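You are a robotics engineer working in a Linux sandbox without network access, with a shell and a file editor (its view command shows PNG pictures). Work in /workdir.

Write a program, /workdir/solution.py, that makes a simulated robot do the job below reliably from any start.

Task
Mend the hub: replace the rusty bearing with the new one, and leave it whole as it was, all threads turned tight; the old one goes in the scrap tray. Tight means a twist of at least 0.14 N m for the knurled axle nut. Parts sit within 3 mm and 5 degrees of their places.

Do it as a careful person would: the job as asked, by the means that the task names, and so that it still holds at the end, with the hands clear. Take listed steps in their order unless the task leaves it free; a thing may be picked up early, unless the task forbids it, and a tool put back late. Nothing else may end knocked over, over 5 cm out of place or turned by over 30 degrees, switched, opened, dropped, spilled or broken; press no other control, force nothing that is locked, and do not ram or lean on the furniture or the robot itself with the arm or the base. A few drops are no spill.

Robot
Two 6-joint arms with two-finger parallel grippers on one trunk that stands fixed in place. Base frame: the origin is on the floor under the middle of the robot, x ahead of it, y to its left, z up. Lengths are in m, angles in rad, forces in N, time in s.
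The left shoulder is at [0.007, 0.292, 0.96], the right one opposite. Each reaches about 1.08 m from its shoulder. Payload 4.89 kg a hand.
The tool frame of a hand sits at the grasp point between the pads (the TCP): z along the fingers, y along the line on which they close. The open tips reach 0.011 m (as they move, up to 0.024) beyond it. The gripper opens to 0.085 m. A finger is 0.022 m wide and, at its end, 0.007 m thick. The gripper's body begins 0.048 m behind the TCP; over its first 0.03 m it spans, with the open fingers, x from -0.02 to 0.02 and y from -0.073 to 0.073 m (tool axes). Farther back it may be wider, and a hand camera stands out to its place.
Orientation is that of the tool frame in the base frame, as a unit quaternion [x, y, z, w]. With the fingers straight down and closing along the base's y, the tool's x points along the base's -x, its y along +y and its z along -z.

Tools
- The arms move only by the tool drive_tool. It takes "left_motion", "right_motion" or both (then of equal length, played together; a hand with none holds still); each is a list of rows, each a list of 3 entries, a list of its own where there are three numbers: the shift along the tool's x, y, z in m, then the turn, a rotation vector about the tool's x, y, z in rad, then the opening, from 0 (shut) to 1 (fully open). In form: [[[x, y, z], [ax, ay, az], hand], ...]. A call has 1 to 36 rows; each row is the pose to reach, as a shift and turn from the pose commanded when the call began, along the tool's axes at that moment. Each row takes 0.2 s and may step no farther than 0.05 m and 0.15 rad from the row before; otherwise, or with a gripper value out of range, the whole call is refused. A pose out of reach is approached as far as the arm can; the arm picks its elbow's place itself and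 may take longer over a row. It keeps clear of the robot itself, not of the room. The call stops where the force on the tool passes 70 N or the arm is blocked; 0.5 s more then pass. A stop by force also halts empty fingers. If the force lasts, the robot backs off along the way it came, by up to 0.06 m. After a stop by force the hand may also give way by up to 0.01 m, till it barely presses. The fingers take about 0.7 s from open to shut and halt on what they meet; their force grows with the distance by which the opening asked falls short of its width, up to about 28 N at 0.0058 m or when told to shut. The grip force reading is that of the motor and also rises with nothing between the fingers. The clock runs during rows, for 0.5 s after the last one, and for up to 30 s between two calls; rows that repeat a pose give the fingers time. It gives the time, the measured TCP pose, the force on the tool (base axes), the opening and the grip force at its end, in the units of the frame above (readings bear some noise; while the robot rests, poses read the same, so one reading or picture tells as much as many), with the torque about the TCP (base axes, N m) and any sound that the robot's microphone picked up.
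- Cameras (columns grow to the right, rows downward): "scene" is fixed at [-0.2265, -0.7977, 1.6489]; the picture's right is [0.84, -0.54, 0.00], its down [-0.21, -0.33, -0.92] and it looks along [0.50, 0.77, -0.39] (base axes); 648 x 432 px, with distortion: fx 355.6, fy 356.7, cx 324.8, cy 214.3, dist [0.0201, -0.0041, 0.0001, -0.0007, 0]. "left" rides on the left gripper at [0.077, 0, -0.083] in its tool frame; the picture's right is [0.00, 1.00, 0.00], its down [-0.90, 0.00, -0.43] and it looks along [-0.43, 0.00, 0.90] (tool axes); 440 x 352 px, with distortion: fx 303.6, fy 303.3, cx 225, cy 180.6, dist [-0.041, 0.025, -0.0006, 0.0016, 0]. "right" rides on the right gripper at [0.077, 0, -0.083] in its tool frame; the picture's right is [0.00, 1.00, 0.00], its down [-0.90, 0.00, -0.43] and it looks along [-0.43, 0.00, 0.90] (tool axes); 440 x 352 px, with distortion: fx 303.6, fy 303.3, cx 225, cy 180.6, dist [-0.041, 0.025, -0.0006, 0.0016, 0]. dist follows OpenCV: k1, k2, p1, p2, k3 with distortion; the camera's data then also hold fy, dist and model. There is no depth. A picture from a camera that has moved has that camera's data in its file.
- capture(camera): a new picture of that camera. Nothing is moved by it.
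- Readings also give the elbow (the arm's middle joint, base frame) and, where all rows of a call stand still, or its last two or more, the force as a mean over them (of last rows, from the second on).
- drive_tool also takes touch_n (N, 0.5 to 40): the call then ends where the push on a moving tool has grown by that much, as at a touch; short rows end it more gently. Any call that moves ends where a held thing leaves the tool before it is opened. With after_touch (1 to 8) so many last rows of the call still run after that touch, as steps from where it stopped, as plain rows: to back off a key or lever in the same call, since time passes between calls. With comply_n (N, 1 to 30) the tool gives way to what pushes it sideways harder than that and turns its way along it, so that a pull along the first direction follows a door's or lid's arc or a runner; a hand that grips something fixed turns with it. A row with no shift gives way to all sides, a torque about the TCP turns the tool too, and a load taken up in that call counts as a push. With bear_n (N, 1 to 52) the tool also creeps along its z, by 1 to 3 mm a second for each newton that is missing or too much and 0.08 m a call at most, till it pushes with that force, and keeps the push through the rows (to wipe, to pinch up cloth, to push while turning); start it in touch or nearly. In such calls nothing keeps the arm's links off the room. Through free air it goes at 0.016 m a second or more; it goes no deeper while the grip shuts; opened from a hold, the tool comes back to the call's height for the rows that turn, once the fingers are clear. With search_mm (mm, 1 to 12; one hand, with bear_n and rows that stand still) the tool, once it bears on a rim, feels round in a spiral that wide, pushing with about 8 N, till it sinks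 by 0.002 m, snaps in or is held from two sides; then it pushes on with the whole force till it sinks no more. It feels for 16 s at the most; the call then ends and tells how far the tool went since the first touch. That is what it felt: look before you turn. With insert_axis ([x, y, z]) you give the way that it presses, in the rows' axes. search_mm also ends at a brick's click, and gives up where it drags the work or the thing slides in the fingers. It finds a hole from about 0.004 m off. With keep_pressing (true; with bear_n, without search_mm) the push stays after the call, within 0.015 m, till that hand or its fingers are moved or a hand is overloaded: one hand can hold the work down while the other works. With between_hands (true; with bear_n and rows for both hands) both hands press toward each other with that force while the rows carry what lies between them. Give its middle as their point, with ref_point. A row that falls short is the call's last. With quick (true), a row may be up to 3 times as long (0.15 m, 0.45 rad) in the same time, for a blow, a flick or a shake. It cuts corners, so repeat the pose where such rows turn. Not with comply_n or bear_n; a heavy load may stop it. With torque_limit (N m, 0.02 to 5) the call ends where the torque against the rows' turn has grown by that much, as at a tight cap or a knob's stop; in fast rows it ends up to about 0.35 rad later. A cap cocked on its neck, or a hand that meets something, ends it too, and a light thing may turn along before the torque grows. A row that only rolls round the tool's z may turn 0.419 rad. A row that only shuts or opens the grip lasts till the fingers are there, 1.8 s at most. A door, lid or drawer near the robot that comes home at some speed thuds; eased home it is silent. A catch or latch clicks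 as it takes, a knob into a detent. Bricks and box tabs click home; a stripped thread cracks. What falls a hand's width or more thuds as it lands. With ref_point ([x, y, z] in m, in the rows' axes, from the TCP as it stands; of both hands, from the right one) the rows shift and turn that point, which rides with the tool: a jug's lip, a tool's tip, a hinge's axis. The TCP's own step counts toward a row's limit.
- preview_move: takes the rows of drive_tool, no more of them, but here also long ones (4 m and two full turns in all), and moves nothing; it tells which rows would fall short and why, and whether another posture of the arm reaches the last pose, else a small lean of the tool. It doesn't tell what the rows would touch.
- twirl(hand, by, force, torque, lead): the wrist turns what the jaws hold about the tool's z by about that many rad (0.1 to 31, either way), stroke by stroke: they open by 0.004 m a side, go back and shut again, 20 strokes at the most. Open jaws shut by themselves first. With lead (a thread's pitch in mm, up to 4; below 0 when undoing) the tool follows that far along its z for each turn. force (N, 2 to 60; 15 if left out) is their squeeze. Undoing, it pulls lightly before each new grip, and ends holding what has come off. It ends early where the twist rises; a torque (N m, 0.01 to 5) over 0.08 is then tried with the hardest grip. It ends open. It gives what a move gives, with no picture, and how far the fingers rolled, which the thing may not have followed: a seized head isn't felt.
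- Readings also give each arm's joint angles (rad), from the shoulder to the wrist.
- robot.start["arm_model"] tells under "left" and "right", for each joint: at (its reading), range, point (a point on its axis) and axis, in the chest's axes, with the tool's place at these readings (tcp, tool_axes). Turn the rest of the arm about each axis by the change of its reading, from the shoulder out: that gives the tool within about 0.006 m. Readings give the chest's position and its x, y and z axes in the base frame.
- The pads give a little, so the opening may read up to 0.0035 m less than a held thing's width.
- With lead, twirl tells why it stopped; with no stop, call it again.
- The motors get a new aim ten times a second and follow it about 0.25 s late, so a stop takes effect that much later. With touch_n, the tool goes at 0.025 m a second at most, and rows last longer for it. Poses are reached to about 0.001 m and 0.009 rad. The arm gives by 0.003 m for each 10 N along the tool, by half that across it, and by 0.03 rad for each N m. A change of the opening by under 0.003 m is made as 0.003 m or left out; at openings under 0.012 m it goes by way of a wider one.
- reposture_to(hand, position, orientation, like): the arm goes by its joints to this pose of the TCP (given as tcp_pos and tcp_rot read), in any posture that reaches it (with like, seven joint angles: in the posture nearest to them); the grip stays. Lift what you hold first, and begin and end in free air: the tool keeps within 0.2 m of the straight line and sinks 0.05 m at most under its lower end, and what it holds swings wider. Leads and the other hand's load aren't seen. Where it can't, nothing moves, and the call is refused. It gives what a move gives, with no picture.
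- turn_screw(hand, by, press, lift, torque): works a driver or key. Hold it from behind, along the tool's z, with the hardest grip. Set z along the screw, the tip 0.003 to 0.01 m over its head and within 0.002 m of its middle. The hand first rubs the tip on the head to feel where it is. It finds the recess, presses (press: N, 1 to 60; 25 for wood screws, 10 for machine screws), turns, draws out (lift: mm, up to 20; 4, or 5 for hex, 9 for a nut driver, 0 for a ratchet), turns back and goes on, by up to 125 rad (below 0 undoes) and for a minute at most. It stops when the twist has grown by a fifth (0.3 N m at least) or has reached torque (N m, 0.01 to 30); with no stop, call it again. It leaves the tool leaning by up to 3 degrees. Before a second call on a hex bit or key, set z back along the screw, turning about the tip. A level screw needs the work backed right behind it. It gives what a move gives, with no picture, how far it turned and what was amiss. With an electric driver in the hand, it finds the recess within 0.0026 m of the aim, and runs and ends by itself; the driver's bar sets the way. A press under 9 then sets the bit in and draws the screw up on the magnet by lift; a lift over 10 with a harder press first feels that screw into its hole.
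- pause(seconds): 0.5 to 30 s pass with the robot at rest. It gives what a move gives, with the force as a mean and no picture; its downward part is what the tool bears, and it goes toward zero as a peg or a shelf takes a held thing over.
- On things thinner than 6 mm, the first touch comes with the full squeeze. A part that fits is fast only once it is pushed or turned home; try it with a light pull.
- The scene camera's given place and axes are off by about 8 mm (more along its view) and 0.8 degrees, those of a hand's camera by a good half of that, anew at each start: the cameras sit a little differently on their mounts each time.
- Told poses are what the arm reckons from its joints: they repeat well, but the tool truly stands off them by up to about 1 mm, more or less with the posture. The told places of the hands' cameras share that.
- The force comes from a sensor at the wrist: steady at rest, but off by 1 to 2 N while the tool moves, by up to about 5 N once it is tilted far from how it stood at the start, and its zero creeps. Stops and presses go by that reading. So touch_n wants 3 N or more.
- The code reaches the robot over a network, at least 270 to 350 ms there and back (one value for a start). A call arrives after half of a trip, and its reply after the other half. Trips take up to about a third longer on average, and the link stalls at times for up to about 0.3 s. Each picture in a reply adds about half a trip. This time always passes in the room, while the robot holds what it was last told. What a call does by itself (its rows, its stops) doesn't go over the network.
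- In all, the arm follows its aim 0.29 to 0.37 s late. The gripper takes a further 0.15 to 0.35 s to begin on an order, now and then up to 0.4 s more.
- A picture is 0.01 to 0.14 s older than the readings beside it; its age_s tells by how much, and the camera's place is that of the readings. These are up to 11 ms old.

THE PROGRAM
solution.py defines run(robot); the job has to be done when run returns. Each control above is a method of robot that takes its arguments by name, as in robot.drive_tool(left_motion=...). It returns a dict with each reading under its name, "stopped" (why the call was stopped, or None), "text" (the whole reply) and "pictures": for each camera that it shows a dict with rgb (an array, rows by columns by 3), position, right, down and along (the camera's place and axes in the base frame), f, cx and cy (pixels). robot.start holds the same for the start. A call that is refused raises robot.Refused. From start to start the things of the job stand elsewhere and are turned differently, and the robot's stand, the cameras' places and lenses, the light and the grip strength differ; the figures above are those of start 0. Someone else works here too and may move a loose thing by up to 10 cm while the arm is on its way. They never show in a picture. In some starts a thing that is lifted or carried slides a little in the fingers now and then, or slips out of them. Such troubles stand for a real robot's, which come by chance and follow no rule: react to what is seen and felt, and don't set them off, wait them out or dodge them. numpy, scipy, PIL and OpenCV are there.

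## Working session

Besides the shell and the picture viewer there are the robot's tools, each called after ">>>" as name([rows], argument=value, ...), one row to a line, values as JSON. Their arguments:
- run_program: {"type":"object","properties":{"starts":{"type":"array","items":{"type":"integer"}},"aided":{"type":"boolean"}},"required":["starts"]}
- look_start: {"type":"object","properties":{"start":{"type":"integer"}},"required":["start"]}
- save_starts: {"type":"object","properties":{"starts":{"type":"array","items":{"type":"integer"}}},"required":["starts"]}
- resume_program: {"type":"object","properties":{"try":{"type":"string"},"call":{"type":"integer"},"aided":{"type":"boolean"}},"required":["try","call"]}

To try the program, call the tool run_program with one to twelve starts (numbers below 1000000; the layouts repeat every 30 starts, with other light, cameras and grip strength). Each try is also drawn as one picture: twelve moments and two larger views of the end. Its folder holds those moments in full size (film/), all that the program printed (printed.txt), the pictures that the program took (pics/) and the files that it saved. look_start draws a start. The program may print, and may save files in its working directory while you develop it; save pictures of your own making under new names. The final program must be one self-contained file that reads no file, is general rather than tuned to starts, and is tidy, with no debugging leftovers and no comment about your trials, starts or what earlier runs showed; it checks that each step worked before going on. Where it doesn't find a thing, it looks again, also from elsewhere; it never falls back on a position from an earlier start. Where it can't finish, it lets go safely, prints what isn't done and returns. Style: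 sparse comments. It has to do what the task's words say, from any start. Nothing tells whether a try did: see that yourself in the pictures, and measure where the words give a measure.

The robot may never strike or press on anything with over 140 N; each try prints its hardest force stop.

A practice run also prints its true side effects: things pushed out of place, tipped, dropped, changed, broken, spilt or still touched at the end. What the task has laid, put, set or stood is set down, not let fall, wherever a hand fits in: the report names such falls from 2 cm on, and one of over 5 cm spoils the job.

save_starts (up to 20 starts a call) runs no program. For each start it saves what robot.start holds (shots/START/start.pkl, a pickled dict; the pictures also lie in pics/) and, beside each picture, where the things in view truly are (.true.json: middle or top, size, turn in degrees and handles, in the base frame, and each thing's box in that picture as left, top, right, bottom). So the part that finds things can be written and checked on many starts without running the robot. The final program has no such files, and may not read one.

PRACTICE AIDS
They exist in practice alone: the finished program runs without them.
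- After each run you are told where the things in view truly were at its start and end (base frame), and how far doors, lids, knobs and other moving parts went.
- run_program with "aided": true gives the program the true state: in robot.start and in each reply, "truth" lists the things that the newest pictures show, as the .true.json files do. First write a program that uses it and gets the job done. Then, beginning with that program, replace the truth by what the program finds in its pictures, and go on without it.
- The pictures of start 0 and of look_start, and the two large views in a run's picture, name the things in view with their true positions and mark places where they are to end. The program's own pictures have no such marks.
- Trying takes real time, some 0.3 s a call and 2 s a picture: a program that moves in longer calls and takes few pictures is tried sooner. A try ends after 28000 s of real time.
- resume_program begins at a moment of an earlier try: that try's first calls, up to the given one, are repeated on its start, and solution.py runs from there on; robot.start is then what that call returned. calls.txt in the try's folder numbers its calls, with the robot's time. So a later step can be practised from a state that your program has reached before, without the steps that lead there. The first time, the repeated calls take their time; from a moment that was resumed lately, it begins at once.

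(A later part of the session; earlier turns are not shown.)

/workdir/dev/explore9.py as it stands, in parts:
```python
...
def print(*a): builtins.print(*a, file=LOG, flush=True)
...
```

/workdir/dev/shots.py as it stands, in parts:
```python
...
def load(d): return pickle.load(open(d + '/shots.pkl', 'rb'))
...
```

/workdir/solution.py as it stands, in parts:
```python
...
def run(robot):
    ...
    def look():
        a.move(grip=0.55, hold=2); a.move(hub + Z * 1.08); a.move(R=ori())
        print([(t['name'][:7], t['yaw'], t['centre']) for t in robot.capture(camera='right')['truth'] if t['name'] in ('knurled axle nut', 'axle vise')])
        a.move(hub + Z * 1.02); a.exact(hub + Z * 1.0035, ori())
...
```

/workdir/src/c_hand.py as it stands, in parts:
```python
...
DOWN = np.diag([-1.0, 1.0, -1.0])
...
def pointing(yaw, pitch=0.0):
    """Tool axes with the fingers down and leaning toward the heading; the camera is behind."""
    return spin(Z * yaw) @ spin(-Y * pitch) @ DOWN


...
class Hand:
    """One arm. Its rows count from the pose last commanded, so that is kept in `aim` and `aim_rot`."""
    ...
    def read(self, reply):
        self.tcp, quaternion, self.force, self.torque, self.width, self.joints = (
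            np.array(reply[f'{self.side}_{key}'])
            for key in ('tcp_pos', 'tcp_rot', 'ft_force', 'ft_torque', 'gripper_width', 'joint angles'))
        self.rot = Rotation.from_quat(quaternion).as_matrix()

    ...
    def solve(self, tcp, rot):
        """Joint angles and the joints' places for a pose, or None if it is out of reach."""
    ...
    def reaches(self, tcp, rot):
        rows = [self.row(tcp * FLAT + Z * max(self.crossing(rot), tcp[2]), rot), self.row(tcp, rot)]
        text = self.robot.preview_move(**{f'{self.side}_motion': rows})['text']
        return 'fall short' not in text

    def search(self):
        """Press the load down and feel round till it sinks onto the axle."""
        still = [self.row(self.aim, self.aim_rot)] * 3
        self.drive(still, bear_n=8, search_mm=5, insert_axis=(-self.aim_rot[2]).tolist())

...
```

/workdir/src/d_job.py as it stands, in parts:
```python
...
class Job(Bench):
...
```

```bash
cd /workdir && sed -n 330,800p src/d_job.py
```

```text
        hand.trim(tcp)

    def hold(self, body):
        hand = self.hand
        middle = hand.rot.T @ (body.middle - hand.tcp) * (1, 0, 1)
        rot = hand.aim_rot.T @ body.rot
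        hand.load = Body(body.shape, middle - rot[:, 2] * body.shape.height / 2, rot)
        del self.at[body.shape]

    def take(self, body, pitches):
        self.reach_round(body, pitches)
        self.hand.move(opening=0)
        if abs(self.hand.width - body.shape.width) > 0.003:
            raise Mishap(f'the {body.shape.name} was missed')
        on_axle = self.on_axle(body)
        self.hold(body)
        if on_axle:
            self.lift_off()

    def lift_off(self):
        hand = self.hand
        if hand.move(hand.aim * FLAT + Z * hand.crossing(hand.aim_rot), step=0.003, touch_n=9):
            self.let_go()
            raise Mishap('the part sticks on the axle')

    def let_go(self):
        hand = self.hand
        body, hand.load = hand.held(), None
        self.at[body.shape] = body
        hand.move(opening=body.shape.width + PLAY)

    def in_fingers(self):
        """How the held part looks to sit: its middle and its axis in the tool frame."""
        hand = self.hand
        view, body = hand.look(), hand.held()
        fit([view], [body], (), (0.003, 0.001, 0.003), (0, 0.1, 0), frame=hand.rot)
        if colour_match([view], body, ()) < 0.2:
            raise Mishap(f'the {body.shape.name} is not where it was gripped')
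        return hand.rot.T @ (body.middle - hand.tcp), hand.rot.T @ body.rot[:, 2]

    def lower(self, pose, check=None):
        """Lower the held part till it stands, and let go."""
        hand, (tcp, rot) = self.hand, pose
        if check:
            hand.go(tcp + Z * 0.06, rot)
            if not check():
                return False
            hand.move(tcp + Z * 0.016, step=0.02)
        else:
            hand.go(tcp + Z * 0.016, rot)
        if not hand.move(tcp - Z * 0.008, step=CREEP, touch_n=4) or hand.tcp[2] > tcp[2] + 0.0085:
            return False
        shape = hand.load.shape
        self.let_go()
        self.at[shape] = Body(shape, self.at[shape].foot - Z * (hand.tcp[2] - tcp[2]), np.eye(3), True)
        return True

    def put_aside(self):
        shape = self.hand.load.shape
        for spot in self.free_spots():
            if shape == NEW and not self.grip_for(self.right, Body(NEW, spot, np.eye(3)), (SLANT,)):
                continue
            pose = self.pose_for(spot)
            if pose and self.lower(pose):
                return
            if pose:
                self.room[apart(self.grid, spot) < 0.05] = 0

    def take_anyhow(self, body):
        """Take a part with whichever hand can."""
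        shape = body.shape
        if self.on_axle(body):
            return self.take(body, (SLANT,) if shape in (RUSTY, NEW) else (0,))
        pitches = (0, SLANT / 2, SLANT, 0.8)
        if not self.grip_for(self.hand, body, pitches):
            self.use(self.left)
            body = self.locate(shape)
        return self.take(body, pitches)

    def park(self, body):
        if body.shape == NUT and self.on_axle(body):
            self.unscrew(body)
        else:
            self.take_anyhow(body)
        if self.hand.load:
            self.put_aside()

    def unscrew(self, nut):
        """Give the nut some turns, and hold it if it comes off."""
        hand = self.hand
        self.reach_round(nut)
        if nut.foot[2] > self.top + NUT.seat + 0.01:
            start, opening = hand.aim, hand.opening
            hand.move(opening=0)
            if not hand.move(start + Z * 0.012, step=CREEP, touch_n=5):
                return self.hold(replace(nut, foot=nut.foot + Z * 0.012))
            hand.move(start, opening=opening)
        hand.twirl(by=-25, force=30, lead=-PITCH_MM)
        if hand.opening == 0:
            self.hold(replace(nut, foot=hand.tcp - Z * (tip_reach(NUT.width) + 0.003)))
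            self.lift_off()

    def scrap(self, body):
        self.locate(TRAY)
        self.take_anyhow(body)
        for _ in range(3):
            tray = self.at[TRAY]
            pose = self.pose_for(tray.foot + Z * TRAY_FLOOR)
            if pose and self.lower(pose, check=lambda: self.unmoved(tray)):
                return
            self.locate(TRAY)
        raise Mishap('the tray was not reached')

    def unmoved(self, body):
        view, now, others = self.hand.look(), replace(body), [*self.others(body.shape), self.hand.held()]
        fit([view], [now], others, (0.005, 0.005, 0))
        return colour_match([view], now, others) > 0.3 and apart(now.foot, body.foot) < 0.005

    def bring_to_axle(self, body):
        """Take a part and hold it just over the axle; False if it first had to be laid ready."""
        hand, shape = self.hand, body.shape
        pitches = (SLANT,) if shape == NEW else (0,)
        if not body.grounded or not self.grip_for(hand, body, pitches):
            self.park(body)
            return False
        self.take(body, pitches)
        before = self.in_fingers()
        pose = self.pose_for(self.hub + Z * shape.seat)
        if pose is None:
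            raise Mishap('the way to the axle is not clear')
        over = pose[0] + Z * (AXLE.height - shape.seat + 0.005)
        hand.go(over + Z * 0.007, pose[1])
        slid, tipped = np.linalg.norm(np.subtract(self.in_fingers(), before), axis=1)
        if slid > 0.003 or tipped > (0.15 if shape == NUT else 0.08):
            raise Mishap(f'the {shape.name} has shifted in the fingers')
        if not self.unmoved(self.at[VISE]):
            raise Mishap('the vise has been moved')
        hand.trim(over)
        return True

    def slide_down(self, goal, margin):
        """Lower the held part over the axle till its foot rests within the margin of that height."""
        hand, rot, stuck = self.hand, self.hand.aim_rot, 0
        while stuck < 3:
            foot = hand.held().foot
            start = hand.aim + hand.aim_rot @ hand.load.foot
            hand.move(start * FLAT + Z * (goal - 0.005) - rot @ hand.load.foot, rot, step=CREEP, touch_n=5)
            if hand.held().foot[2] < goal + margin:
                return
            hand.search()
            stuck += hand.held().foot[2] > foot[2] - 0.008
        raise Mishap(f'the {hand.load.shape.name} does not go onto the axle')

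    def mount(self, body):
        if self.bring_to_axle(body):
            self.slide_down(self.top + body.shape.seat, 0.003)
            self.let_go()

    def screw_on(self, nut):
        """Take the nut one stage further: onto the axle, down its thread, or tight."""
        hand = self.hand
        was_down, self.run_down = self.run_down, False
        if not self.on_axle(nut):
            if not self.bring_to_axle(nut):
                return
            self.slide_down(self.top + NUT.seat + 0.008, 0.0055)
            hand.search()
            self.at[NUT], hand.load = hand.held(), None
        elif was_down and not self.seated(nut):
            return self.until(NUT, lambda body: body.grounded, self.park)
        else:
            self.reach_round(nut)
        if was_down:
            self.tight = self.bears_twist()
        else:
            text = hand.twirl(by=25, force=20, lead=PITCH_MM, torque=0.26)
            self.run_down = 'twist' in text or self.seated(nut)
        hand.move(opening=NUT.width + PLAY)

    def bears_twist(self):
        """Turn the nut on by small steps till the wrist, at rest, feels the twist wanted."""
        hand, strong = self.hand, 0
        hand.move(hold=3)
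        idle = hand.torque[2]
        hand.move(opening=0)
        for _ in range(50):
            hand.move(rot=hand.aim_rot @ spin(Z * 0.01), hold=2)
            strong += hand.torque[2] - idle > TWIST
            if strong == 2:
                return True
        return False

    def recover(self):
        """Get the hand empty and clear, setting down what it still holds."""
        hand = self.hand
        for _ in range(3):
            try:
                if hand.load and abs(hand.width - hand.load.shape.width) < 0.005:
                    self.put_aside()
                elif hand.load:
                    below = hand.held().foot * FLAT + Z * self.top
                    self.at[hand.load.shape], hand.load = Body(hand.load.shape, below, np.eye(3), True), None
                hand.move(opening=max(hand.width + 0.005, 0.046))
                hand.move(hand.aim * FLAT + Z * max(hand.aim[2], hand.crossing(hand.aim_rot)), step=0.02)
                return
            except Mishap as trouble:
                print(f'Setback: {trouble}.')
        raise Failure('the hand could not be freed')

    def attempt(self, step):
        try:
            step()
            return True
        except (Mishap, self.hand.robot.Refused) as trouble:
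            print(f'Setback: {trouble}.')
            self.recover()
            return False

    def until(self, shape, there, act):
        """Look for a part and act on it, till a look shows it where it belongs."""
        def step():
            nonlocal done
            self.use(self.right)
            body = self.locate(shape)
            done = there(body)
            if not done:
                act(body)

        done = False
        for _ in range(TRIES):
            self.attempt(step)
            if done:
                return
        raise Failure(f'the {shape.name} could not be brought to its place')

    def do(self, to_do):
        if not any(self.attempt(self.survey) for _ in range(3)):
            raise Failure('the hub could not be measured')
        self.run_down = self.tight = False
        while to_do:
            self.until(*to_do[0][1:])
            to_do.pop(0)

    def steps(self):
        def parked(body):
            return body.grounded

        def scrapped(body):
            return body.grounded and self.in_tray(body)

        def tight(body):
            return self.tight and self.seated(body)

        return [*((f'take off the {s.name}', s, parked, self.park) for s in (NUT, COVER, SHELL, SPACER)),
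                ('take off the rusty bearing', RUSTY, scrapped, self.scrap),
                *((f'fit the {s.name}', s, self.seated, self.mount) for s in (NEW, SPACER, SHELL, COVER)),
                ('tighten the axle nut', NUT, tight, self.screw_on),
                ('leave the rusty bearing in the scrap tray', RUSTY, scrapped, self.scrap)]


def run(robot):
    job = Job(robot)
    to_do = job.steps()
    try:
        job.do(to_do)
        print('The hub is mended.')
    except Failure as reason:
        print(f'Stopped, as {reason}. Not done:', '; '.join(step[0] for step in to_do) + '.')
    try:
        if job.hand.load:
            job.recover()
        job.hand.rest()
    except (Mishap, Failure, robot.Refused) as reason:
        print(f'The hand could not be put away: {reason}.')
```

```bash
cd /workdir && cat dev/vis.py dev/shots.py; cat src/a_model.py src/b_vision.py src/c_hand.py src/d_job.py > /tmp/full.py; python3 -m pyflakes /tmp/full.py 2>&1 | head; python3 -c "import ast;ast.parse(open('/tmp/full.py').read())"; python3 --version; ls runs/015_start35 shots/0
```

```text
import sys, glob, time; sys.path.insert(0, '/workdir/dev')
from shots import *
for f in ('a_model', 'b_vision'): exec(open('/workdir/src/%s.py' % f).read())
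np.set_printoptions(precision=4, suppress=True, linewidth=160)
RUNS = sorted(glob.glob('/workdir/runs/013_*') + glob.glob('/workdir/runs/014_*'))
def view(s, mount): return View(s['pic'], np.array(s['p']), s['w'], mount)
def truth(S, name, rng=None):
    for s in (S if rng is None else [S[i] for i in rng]):
        for t in s['truth'] or []:
            if t['name'] == name: return np.array(t['centre'])
def stack(foot, parts, rot=np.eye(3)):
    return [Body(VISE, foot.copy(), rot), Body(AXLE, foot.copy(), rot)] + [Body(p, foot + Z * p.seat, rot) for p in parts]
def draw(v, bodies, others=(), k=3, crop=None, size=100):
    im = np.clip(255 * (v.rgb / 1.6) ** 0.75, 0, 255).astype(np.uint8)
    im = cv2.resize(im, None, fx=k, fy=k, interpolation=cv2.INTER_CUBIC)
    for b in bodies:
        p = np.vstack([r[0] for r in b.rims(v.eye)])
        if b.shape.name != 'gripper': p = p[v.shows(p, [x for x in (*bodies, *others) if x is not b and x.shape.name != 'gripper'])]
        for u in v.project(p): cv2.circle(im, tuple(np.round(((u + 0.5) * k - 0.5) * 8).astype(int)), 8, (0, 255, 0), -1, cv2.LINE_AA, 3)
    if crop is not None:
        c = np.clip(v.project(crop).astype(int), size, np.array([440, 352]) - size) * k
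        im = im[c[1] - size * k:c[1] + size * k, c[0] - size * k:c[0] + size * k]
    return im
import os
def calib(d):
    f = d + '/cal.pkl'
    S = load(d); hub = truth(S, 'hub shell') * FLAT + Z * 0.85
    if not os.path.exists(f):
        m = np.zeros(6); B = stack(hub + Z * 0.0003, [SHELL, COVER, NUT]); V = [view(S[i], m) for i in (0, 2, 3, 6, 9)]
        fit(V, B, [], (0.01, 0.01, 0), (0, 0, 0.05), camera=True, reaches=(20, 12, 8, 4, 2, 2))
        pickle.dump((m, B[0].foot), open(f, 'wb'))
    m, foot = pickle.load(open(f, 'rb'))
    return S, m, foot, foot - hub
def tagged(S, tag): return [s for s in S if s['tag'] == tag]
import pickle, sys, numpy as np, cv2
def load(d): return pickle.load(open(d + '/shots.pkl', 'rb'))
def sheet(ims, cols, out, scale=1.0, tags=None):
    ims = [cv2.resize(np.ascontiguousarray(i), None, fx=scale, fy=scale, interpolation=cv2.INTER_AREA if scale < 1 else cv2.INTER_CUBIC) for i in ims]
    h = max(i.shape[0] for i in ims); w = max(i.shape[1] for i in ims)
    S = np.zeros((h * ((len(ims) + cols - 1) // cols), w * cols, 3), np.uint8)
    for k, i in enumerate(ims):
        if tags: cv2.putText(i, str(tags[k]), (3, 12), cv2.FONT_HERSHEY_SIMPLEX, 0.4, (255, 255, 0), 1)
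        S[k // cols * h:k // cols * h + i.shape[0], k % cols * w:k % cols * w + i.shape[1]] = i
    cv2.imwrite(out, S[..., ::-1])
if __name__ == '__main__':
    S = load(sys.argv[1]); idx = eval(sys.argv[2]) if len(sys.argv) > 2 else range(len(S))
    sheet([S[i]['pic']['rgb'] for i in idx], int(sys.argv[3]), '/tmp/s.png', float(sys.argv[4]), ['%d %s' % (i, S[i]['tag']) for i in idx])
    print(len(S), [(i, s['tag']) for i, s in enumerate(S)])
python3.13: No module named pyflakes
Python 3.13.15
runs/015_start35:
calls.txt
film
film.png
log.txt
pics
printed.txt
solution.py

shots/0:
pics
start.pkl
```

```bash
cd /workdir && cat dev/lib.py | head -150; python3 - <<'E'
import pickle
s=pickle.load(open('shots/0/start.pkl','rb'))
print(s.keys())
print(s['arm_model']['right'])
print({k:v for k,v in s['pictures']['right'].items() if k!='rgb'})
E
```

```text
import numpy as np, cv2
from scipy.spatial.transform import Rotation as Rot
DOWN = np.diag([-1.0, 1.0, -1.0])
Z = np.array([0, 0, 1.0])
def ori(yaw=0.0, pitch=0.0):
    return Rot.from_euler('z', yaw).as_matrix() @ Rot.from_euler('y', -pitch).as_matrix() @ DOWN
def tr(r, names=('nut','cover','shell','bearing','spacer','sleeve','vise')):
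    for t in r.get('truth') or []:
        if any(n in t['name'] for n in names): print('    T', t['name'], t.get('centre'), t.get('size'), t.get('yaw'), t.get('tilt'), t.get('foot_top_z'))
def extra(r):
    for l in r['text'].split('\n'):
        if not l.startswith(('left_', 'right_', 'chest', 't:', 'right joints', 'left joints')): print('    >', l[:160].replace('the force on the tool changed by as much as was asked; the commanded pose now lies on the row', 'touch'))
class Arm:
    def __init__(s, robot, side):
        s.robot, s.side = robot, side
        s.r = robot.start
        s.grip = min(1.0, s.r[side + '_gripper_width'] / 0.085)
        s.sync()
    def sync(s): s.cp, s.cR = s.p, s.R
    @property
    def p(s): return np.array(s.r[s.side + '_tcp_pos'])
    @property
    def R(s): return Rot.from_quat(s.r[s.side + '_tcp_rot']).as_matrix()
    def show(s, tag):
        r = s.r; k = s.side
        print(tag, 't', r['t'], 'p', r[k+'_tcp_pos'], 'q', r[k+'_tcp_rot'], 'F', r[k+'_ft_force'], 'T', r[k+'_ft_torque'], 'w', r[k+'_gripper_width'], 'g', r[k+'_grasp_force'])
        extra(r)
    def drive(s, rows, **kw):
        s.r = s.robot.drive_tool(**{s.side + '_motion': rows}, **kw)
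        if s.r['stopped'] and 'as much as was asked' not in s.r['stopped']: print('STOP', s.r['stopped'], s.p)
        if s.r['stopped'] or 'bear_n' in kw or 'comply_n' in kw: s.sync()
        else:
            s.cp = s.cp + s.cR @ np.array(rows[-1][0]); s.cR = s.cR @ Rot.from_rotvec(rows[-1][1]).as_matrix()
            if np.linalg.norm(s.cp - s.p) > 0.002: print('OFF', s.p - s.cp); extra(s.r); s.sync()
        return s.r
    def move(s, p=None, R=None, grip=None, step=0.04, turn=0.13, hold=0, **kw):
        p = s.cp if p is None else np.asarray(p, float)
        R = s.cR if R is None else R
        if grip is not None: s.grip = grip
        d = s.cR.T @ (p - s.cp); w = Rot.from_matrix(s.cR.T @ R).as_rotvec()
        n = max(1, int(np.ceil(max(np.linalg.norm(d) / step, np.linalg.norm(w) / turn))))
        n = min(n, 36 - hold)
        rows = [[(d * i / n).tolist(), (w * i / n).tolist(), s.grip] for i in range(1, n + 1)]
        rows += [rows[-1]] * hold
        return s.drive(rows, **kw)
    def snap(s, show=False):
        r = s.robot.capture(camera=s.side)
        if show: tr(r)
        return r['pictures'][s.side]
    def exact(s, p, R=None):
        s.move(p, R)
        for k in range(4):
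            e = np.asarray(p) - s.p
            if np.linalg.norm(e[:2]) < 0.0004: break
            s.move(s.cp + 0.7 * e)
dict_keys(['stopped', 'text', 't', 'left_tcp_pos', 'left_tcp_rot', 'left_ft_force', 'left_ft_torque', 'left_gripper_width', 'left_grasp_force', 'left_joint angles', 'left_elbow', 'right_tcp_pos', 'right_tcp_rot', 'right_ft_force', 'right_ft_torque', 'right_gripper_width', 'right_grasp_force', 'right_joint angles', 'right_elbow', 'chest position', 'chest axes', 'pictures', 'arm_model'])
{'at': [-0.07854, -0.22585, 0.0, 1.65597, 1.43012, 1.57027, -0.07837], 'range': [[-2.96706, 2.96706], [-1.65806, 1.95477], [0.0, 0.0], [0.03491, 2.86234], [-1.15192, 4.76475], [-2.96706, 2.96706], [-3.05433, 3.05433]], 'point': [[0.06, -0.42, 0.0], [0.0708, -0.2824, 0.0], [0.0708, -0.2824, 0.0], [-0.0343, -0.4056, 0.4142], [0.3526, -0.436, 0.4692], [0.3626, -0.3094, 0.4692], [0.4623, -0.3172, 0.3692]], 'axis': [[0.0, 0.0, 1.0], [0.0785, 0.9969, 0.0], [0.0, 0.0, 0.0], [0.0785, 0.9969, 0.0], [-0.0785, -0.9969, 0.0], [-0.9969, 0.0785, 0.0001], [0.0, 0.0005, -1.0]], 'slides': [False, False, False, False, False, False, False], 'tcp': [0.4623, -0.3171, 0.2271], 'tool_axes': [[-1.0, 0.0001, 0.0001], [0.0001, 1.0, 0.0005], [0.0, 0.0005, -1.0]]}
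{'position': array([ 0.3862, -0.3163,  1.2704]), 'right': array([ 6.e-04,  1.e+00, -4.e-04]), 'down': array([ 9.029e-01, -5.000e-04,  4.300e-01]), 'along': array([ 4.300e-01, -6.000e-04, -9.029e-01]), 'f': 303.6, 'cx': 225.0, 'cy': 180.6, 'fy': 303.3, 'dist': array([-0.041 ,  0.025 , -0.0006,  0.0016,  0.    ]), 'model': 'radial', 'age_s': 0.05}
```

```bash
cd /workdir && cat > dev/trace.py <<'E'


# ================================================================ DEV TRACE
import pickle as _pk, time as _tm, traceback as _tb, builtins as _bi
np.set_printoptions(precision=4, suppress=True, linewidth=200)
_LOG = open('log.txt', 'w')
_S = dict(t=0.0, depth=0, shots=[], truth={}, job=None, hooks=[])
def _log(*a): _bi.print('%6.1f' % _S['t'], '  ' * _S['depth'], *a, file=_LOG, flush=True)
def print(*a):
    _bi.print('[%.0f]' % _S['t'], *a); _log('PRINT', *a)
_TN = {'axle nut': 'knurled axle nut'}
def _fmt(a):
    if isinstance(a, Body):
        s = '<%s %s tilt %.2f%s' % (a.shape.name, a.foot, a.tilt, ' G' if a.grounded else '')
        t = _S['truth'].get(_TN.get(a.shape.name, a.shape.name))
        if t is not None and a.shape.seat: s += ' err_mm %s' % np.round((a.middle - t) * 1000, 1)
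        return s + '>'
    if isinstance(a, Shape): return a.name
    if isinstance(a, View): return 'view'
    if isinstance(a, Hand): return a.side
    if isinstance(a, np.ndarray) and a.shape == (3, 3): return 'R(z=%s y=%s)' % (np.round(a[:, 2], 2), np.round(a[:, 1], 2))
    if isinstance(a, (tuple, list)): return '(' + ', '.join(map(_fmt, a[:6])) + ')'
    if callable(a): return 'fn'
    if isinstance(a, float): return '%.4f' % a
    return str(a)
def _wrap(cls, name, quiet=False):
    f = getattr(cls, name)
    def g(self, *a, **k):
        if not quiet: _log(name, *map(_fmt, a), *('%s=%s' % (n, _fmt(v)) for n, v in k.items()))
        _S['depth'] += 1; c = _tm.process_time()
        try: r = f(self, *a, **k)
        except Exception as e:
            _S['depth'] -= 1; _log('!', name, type(e).__name__, e); raise
        _S['depth'] -= 1
        if r is not None or quiet: _log('=', name, _fmt(r), 'cpu %.1f' % (_tm.process_time() - c))
        return r
    setattr(cls, name, g)
class _Proxy:
    def __init__(s, r): s.r, s.start, s.Refused, s.n = r, r.start, r.Refused, 0
    def __getattr__(s, name):
        f = getattr(s.r, name)
        def g(**k):
            r = f(**k); s.n += 1
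            _S['t'] = r.get('t', _S['t']) or _S['t']
            for t in r.get('truth') or []: _S['truth'][t['name']] = np.array(t['centre']) if 'centre' in t else None
            side = k.get('hand') or k.get('camera') or ('left' if 'left_motion' in k else 'right')
            if name == 'capture':
                j = _S['job']; h = getattr(j, side)
                _S['shots'].append(dict(tag='%.0f' % _S['t'], pic=r['pictures'][side], p=h.tcp, w=h.width, truth=r.get('truth'), side=side,
                                        mount=h.mount.copy(), at=[(b.shape.name, b.foot.copy(), b.rot.copy(), b.grounded) for b in j.at.values()],
                                        load=h.load and (h.load.shape.name, h.load.foot.copy(), h.load.rot.copy())))
                _log('#%d capture' % s.n, len(_S['shots']) - 1)
            elif name == 'preview_move': _log('#%d preview' % s.n, [l for l in r['text'].split('\n') if 'reach' in l or 'short' in l][:2])
            else:
                o = {a: b for a, b in k.items() if 'motion' not in a and a not in ('hand', 'insert_axis')}
                x = [l[:200] for l in r['text'].split('\n') if l and not l.startswith(('left_', 'right_', 'chest', 't:', 'right joints', 'left joints', 'truth'))]
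                if o or r['stopped'] or 'sound' in r['text'] or _S.get('all'):
                    _log('#%d' % s.n, name, o, 'p', r[side + '_tcp_pos'], 'F', r[side + '_ft_force'], 'Tz', r[side + '_ft_torque'][2], 'w', r[side + '_gripper_width'],
                         ' | '.join(x).replace('the force on the tool changed by as much as was asked; the commanded pose now lies on the row', 'TOUCH')[:420])
            return r
        return g
for _n in '''find_hub calibrate map_top inspect locate survey feel_top grip_for pose_for use reach_round take lift_off let_go in_fingers lower put_aside
 park unscrew scrap unmoved bring_to_axle slide_down mount screw_on bears_twist recover until'''.split():
    if hasattr(Job, _n): _wrap(Job, _n)
_wrap(Job, 'judge', True)
_init = Job.__init__
def _i(self, r): _S['job'] = self; _init(self, r)
Job.__init__ = _i
_run = run
def run(robot):
    try: _run(_Proxy(robot))
    except Exception: _bi.print(_tb.format_exc()); _log(_tb.format_exc())
    finally:
        _pk.dump(_S['shots'], open('shots.pkl', 'wb')); _bi.print('end t %.0f cpu %.0f pics %d' % (_S['t'], _tm.process_time(), len(_S['shots'])))
E
cat > build.sh <<'E'
#!/bin/sh
# ./build.sh            final program;  ./build.sh dev/trace.py [dev/x.py]  with development wrappers
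cd /workdir && cat src/a_model.py src/b_vision.py src/c_hand.py src/d_job.py "$@" > solution.py && python3 -m py_compile solution.py && rm -rf __pycache__
E
chmod +x build.sh
cat > dev/off1.py <<'E'
import pickle, time, json, glob
for f in ('a_model','b_vision','c_hand','d_job'): exec(open('/workdir/src/%s.py'%f).read())
np.set_printoptions(precision=4, suppress=True, linewidth=160)
class R:
    def __init__(s, n): s.start = pickle.load(open('/workdir/shots/%d/start.pkl' % n, 'rb'))
for n in (0, 5, 9):
    r = R(n)
    for side in ('right','left'):
        h = Hand(r, side)
        t=time.time(); s = h.solve(h.tcp, h.rot)
        print(n, side, s[0]-h.joints, 'rest', h.rest_at, h.solve(h.rest_at, DOWN) is not None, h.roll_sign)
    h = Hand(r,'right')
    for p,rot in (((0.6,-0.15,0.9),DOWN),((0.74,-0.15,1.05),pointing(1.4)),((0.74,-0.15,1.05),pointing(-1.4)),((0.6,-0.15,0.9),pointing(3.0,0.56)),((0.945,0.13,0.9),DOWN),((0.8,0.05,0.9),pointing(0,0.56))):
        t=time.time(); s=h.solve(np.array(p),rot); print('  ',p, None if s is None else s[0], '%.1f ms'%((time.time()-t)*1e3))
E
python3 dev/off1.py
```

```text
0 right [ 0.0005 -0.0008  0.     -0.      0.0011 -0.0007  0.0005] rest [ 0.38   -0.5041  1.1998] True 1.0
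0 left [-0.001  -0.0008  0.      0.0001 -0.0012  0.0006  0.0011] rest [0.38   0.5039 1.1998] True -1.0
   (0.6, -0.15, 0.9) [0.2399 0.3835 0.     1.7583 2.1419 1.5708 0.24  ] 0.9 ms
   (0.74, -0.15, 1.05) [ 0.1939  0.5672  0.      1.0703  1.6376  1.5707 -1.2061] 0.9 ms
   (0.74, -0.15, 1.05) [0.1939 0.5671 0.     1.0705 1.6377 1.5708 1.594 ] 0.9 ms
   (0.6, -0.15, 0.9) None 0.9 ms
   (0.945, 0.13, 0.9) None 5.3 ms
   (0.8, 0.05, 0.9) [0.4807 0.8641 0.     1.1814 2.5531 1.8189 0.4161] 1.0 ms
5 right [-0.0011  0.0006  0.     -0.0009  0.0003 -0.0006 -0.0007] rest [ 0.38   -0.5036  1.2   ] True 1.0
5 left [ 0.0002  0.0003  0.     -0.0011  0.0002  0.0005 -0.0003] rest [0.38   0.5044 1.2   ] True -1.0
   (0.6, -0.15, 0.9) [0.2385 0.3821 0.     1.7617 2.144  1.5708 0.2389] 0.7 ms
   (0.74, -0.15, 1.05) [ 0.193   0.5656  0.      1.0736  1.6393  1.5708 -1.2066] 0.7 ms
   (0.74, -0.15, 1.05) [0.1931 0.5659 0.     1.0732 1.6392 1.5708 1.5935] 0.7 ms
   (0.6, -0.15, 0.9) None 0.7 ms
   (0.945, 0.13, 0.9) None 5.3 ms
   (0.8, 0.05, 0.9) [0.4802 0.8641 0.     1.1824 2.5539 1.8188 0.4159] 1.0 ms
9 right [ 0.0003  0.0003  0.     -0.0001  0.0008 -0.0002  0.0004] rest [ 0.38   -0.5039  1.1999] True 1.0
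9 left [ 0.0006  0.001   0.      0.0007  0.0008 -0.0002  0.0006] rest [0.38   0.5041 1.1999] True -1.0
   (0.6, -0.15, 0.9) [0.2396 0.383  0.     1.7591 2.1423 1.5708 0.2397] 0.9 ms
   (0.74, -0.15, 1.05) [ 0.1931  0.5637  0.      1.0762  1.6403  1.5708 -1.2068] 0.7 ms
   (0.74, -0.15, 1.05) [0.1932 0.5638 0.     1.0761 1.6403 1.5708 1.5934] 0.7 ms
   (0.6, -0.15, 0.9) None 0.7 ms
   (0.945, 0.13, 0.9) None 5.2 ms
   (0.8, 0.05, 0.9) [0.4805 0.8643 0.     1.1814 2.5534 1.8189 0.416 ] 1.0 ms
```

```bash
cd /workdir && ./build.sh dev/trace.py && echo ok
```

```text
ok
```

>>> run_program(starts=[14], aided=true)

```text
start 14: the program ran to its end; ended at 947 s after 441 calls; force stops 0; side effects: none; picture: runs/016_start14/film.png
truly, at the start (base frame, m): new bearing middle [0.662, 0.065, 0.855], turned -167.0 degrees; hub shell middle [0.64, -0.11, 0.932], turned -90.0 degrees; dust cover middle [0.64, -0.11, 0.972], turned -90.0 degrees; knurled axle nut middle [0.64, -0.11, 0.986], turned -90.0 degrees; scrap top [0.68, -0.3, 0.854], turned -90.0 degrees; scrap tray middle [0.68, -0.3, 0.861], turned -90.0 degrees; axle vise middle [0.64, -0.11, 0.922], turned -90.0 degrees; tumble dryer power button middle [0.439, -0.26, 0.76], slid to -0.0 (shut 0.0, open 0.002)
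truly, at the end (base frame, m): new bearing middle [0.662, 0.065, 0.855], turned -167.0 degrees; spacer sleeve middle [0.499, 0.041, 0.875], turned -90.0 degrees; hub shell middle [0.52, -0.259, 0.885], turned -88.0 degrees; dust cover middle [0.52, -0.04, 0.856], turned -90.0 degrees; knurled axle nut middle [0.52, -0.179, 0.857], turned -84.0 degrees; rusty bearing middle [0.684, -0.304, 0.859], turned -113.0 degrees; scrap top [0.685, -0.303, 0.854], turned -89.0 degrees; foot pump pedal middle [0.45, -0.59, 0.867], turned to -0.0 degrees (shut 0.0, open 24.0)
truly, parts that move: tumble dryer power button slides from 0 (shut) to 2 (open) mm: -0 at the start, -0 to -0 on the way, -0 at the end; tumble dryer program dial turns from 0 (shut) to 315 (open) degrees: -0 at the start, -0 to -0 on the way, -0 at the end; tumble dryer water tank slides from 0 (shut) to 200 (open) mm: 0 at the start, 0 to 0 on the way, 0 at the end; tumble dryer door turns from 0 (shut) to 130 (open) degrees: 0 at the start, 0 to 0 on the way, 0 at the end; washing machine start button slides from 0 (shut) to 2 (open) mm: -0 at the start, -0 to -0 on the way, -0 at the end; washing machine power button slides from 0 (shut) to 2 (open) mm: -0 at the start, -0 to -0 on the way, -0 at the end; tumble dryer start button slides from 0 (shut) to 2 (open) mm: -0 at the start, -0 to -0 on the way, -0 at the end; foot pump pedal turns from 0 (shut) to 24 (open) degrees: -0 at the start, -0 to -0 on the way, -0 at the end
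[584] Setback: the tray was not reached.
[627] Setback: the rusty bearing slipped.
solution.py:762: RuntimeWarning: Mean of empty slice.
  return (view.shows(body.rims(view.eye)[-1][0], others).mean() < 0.8
  ret = ret.dtype.type(ret / rcount)
[706] Setback: the rusty bearing was missed.
[824] Setback: the rusty bearing was missed.
[826] Setback: the arm fell short.
[830] Setback: the arm fell short.
[901] Setback: the rusty bearing was missed.
[942] Stopped, as the rusty bearing could not be brought to its place. Not done: take off the rusty bearing; fit the new bearing; fit the spacer sleeve; fit the hub shell; fit the dust cover; tighten the axle nut; leave the rusty bearing in the scrap tray.
end t 947 cpu 53 pics 94
```

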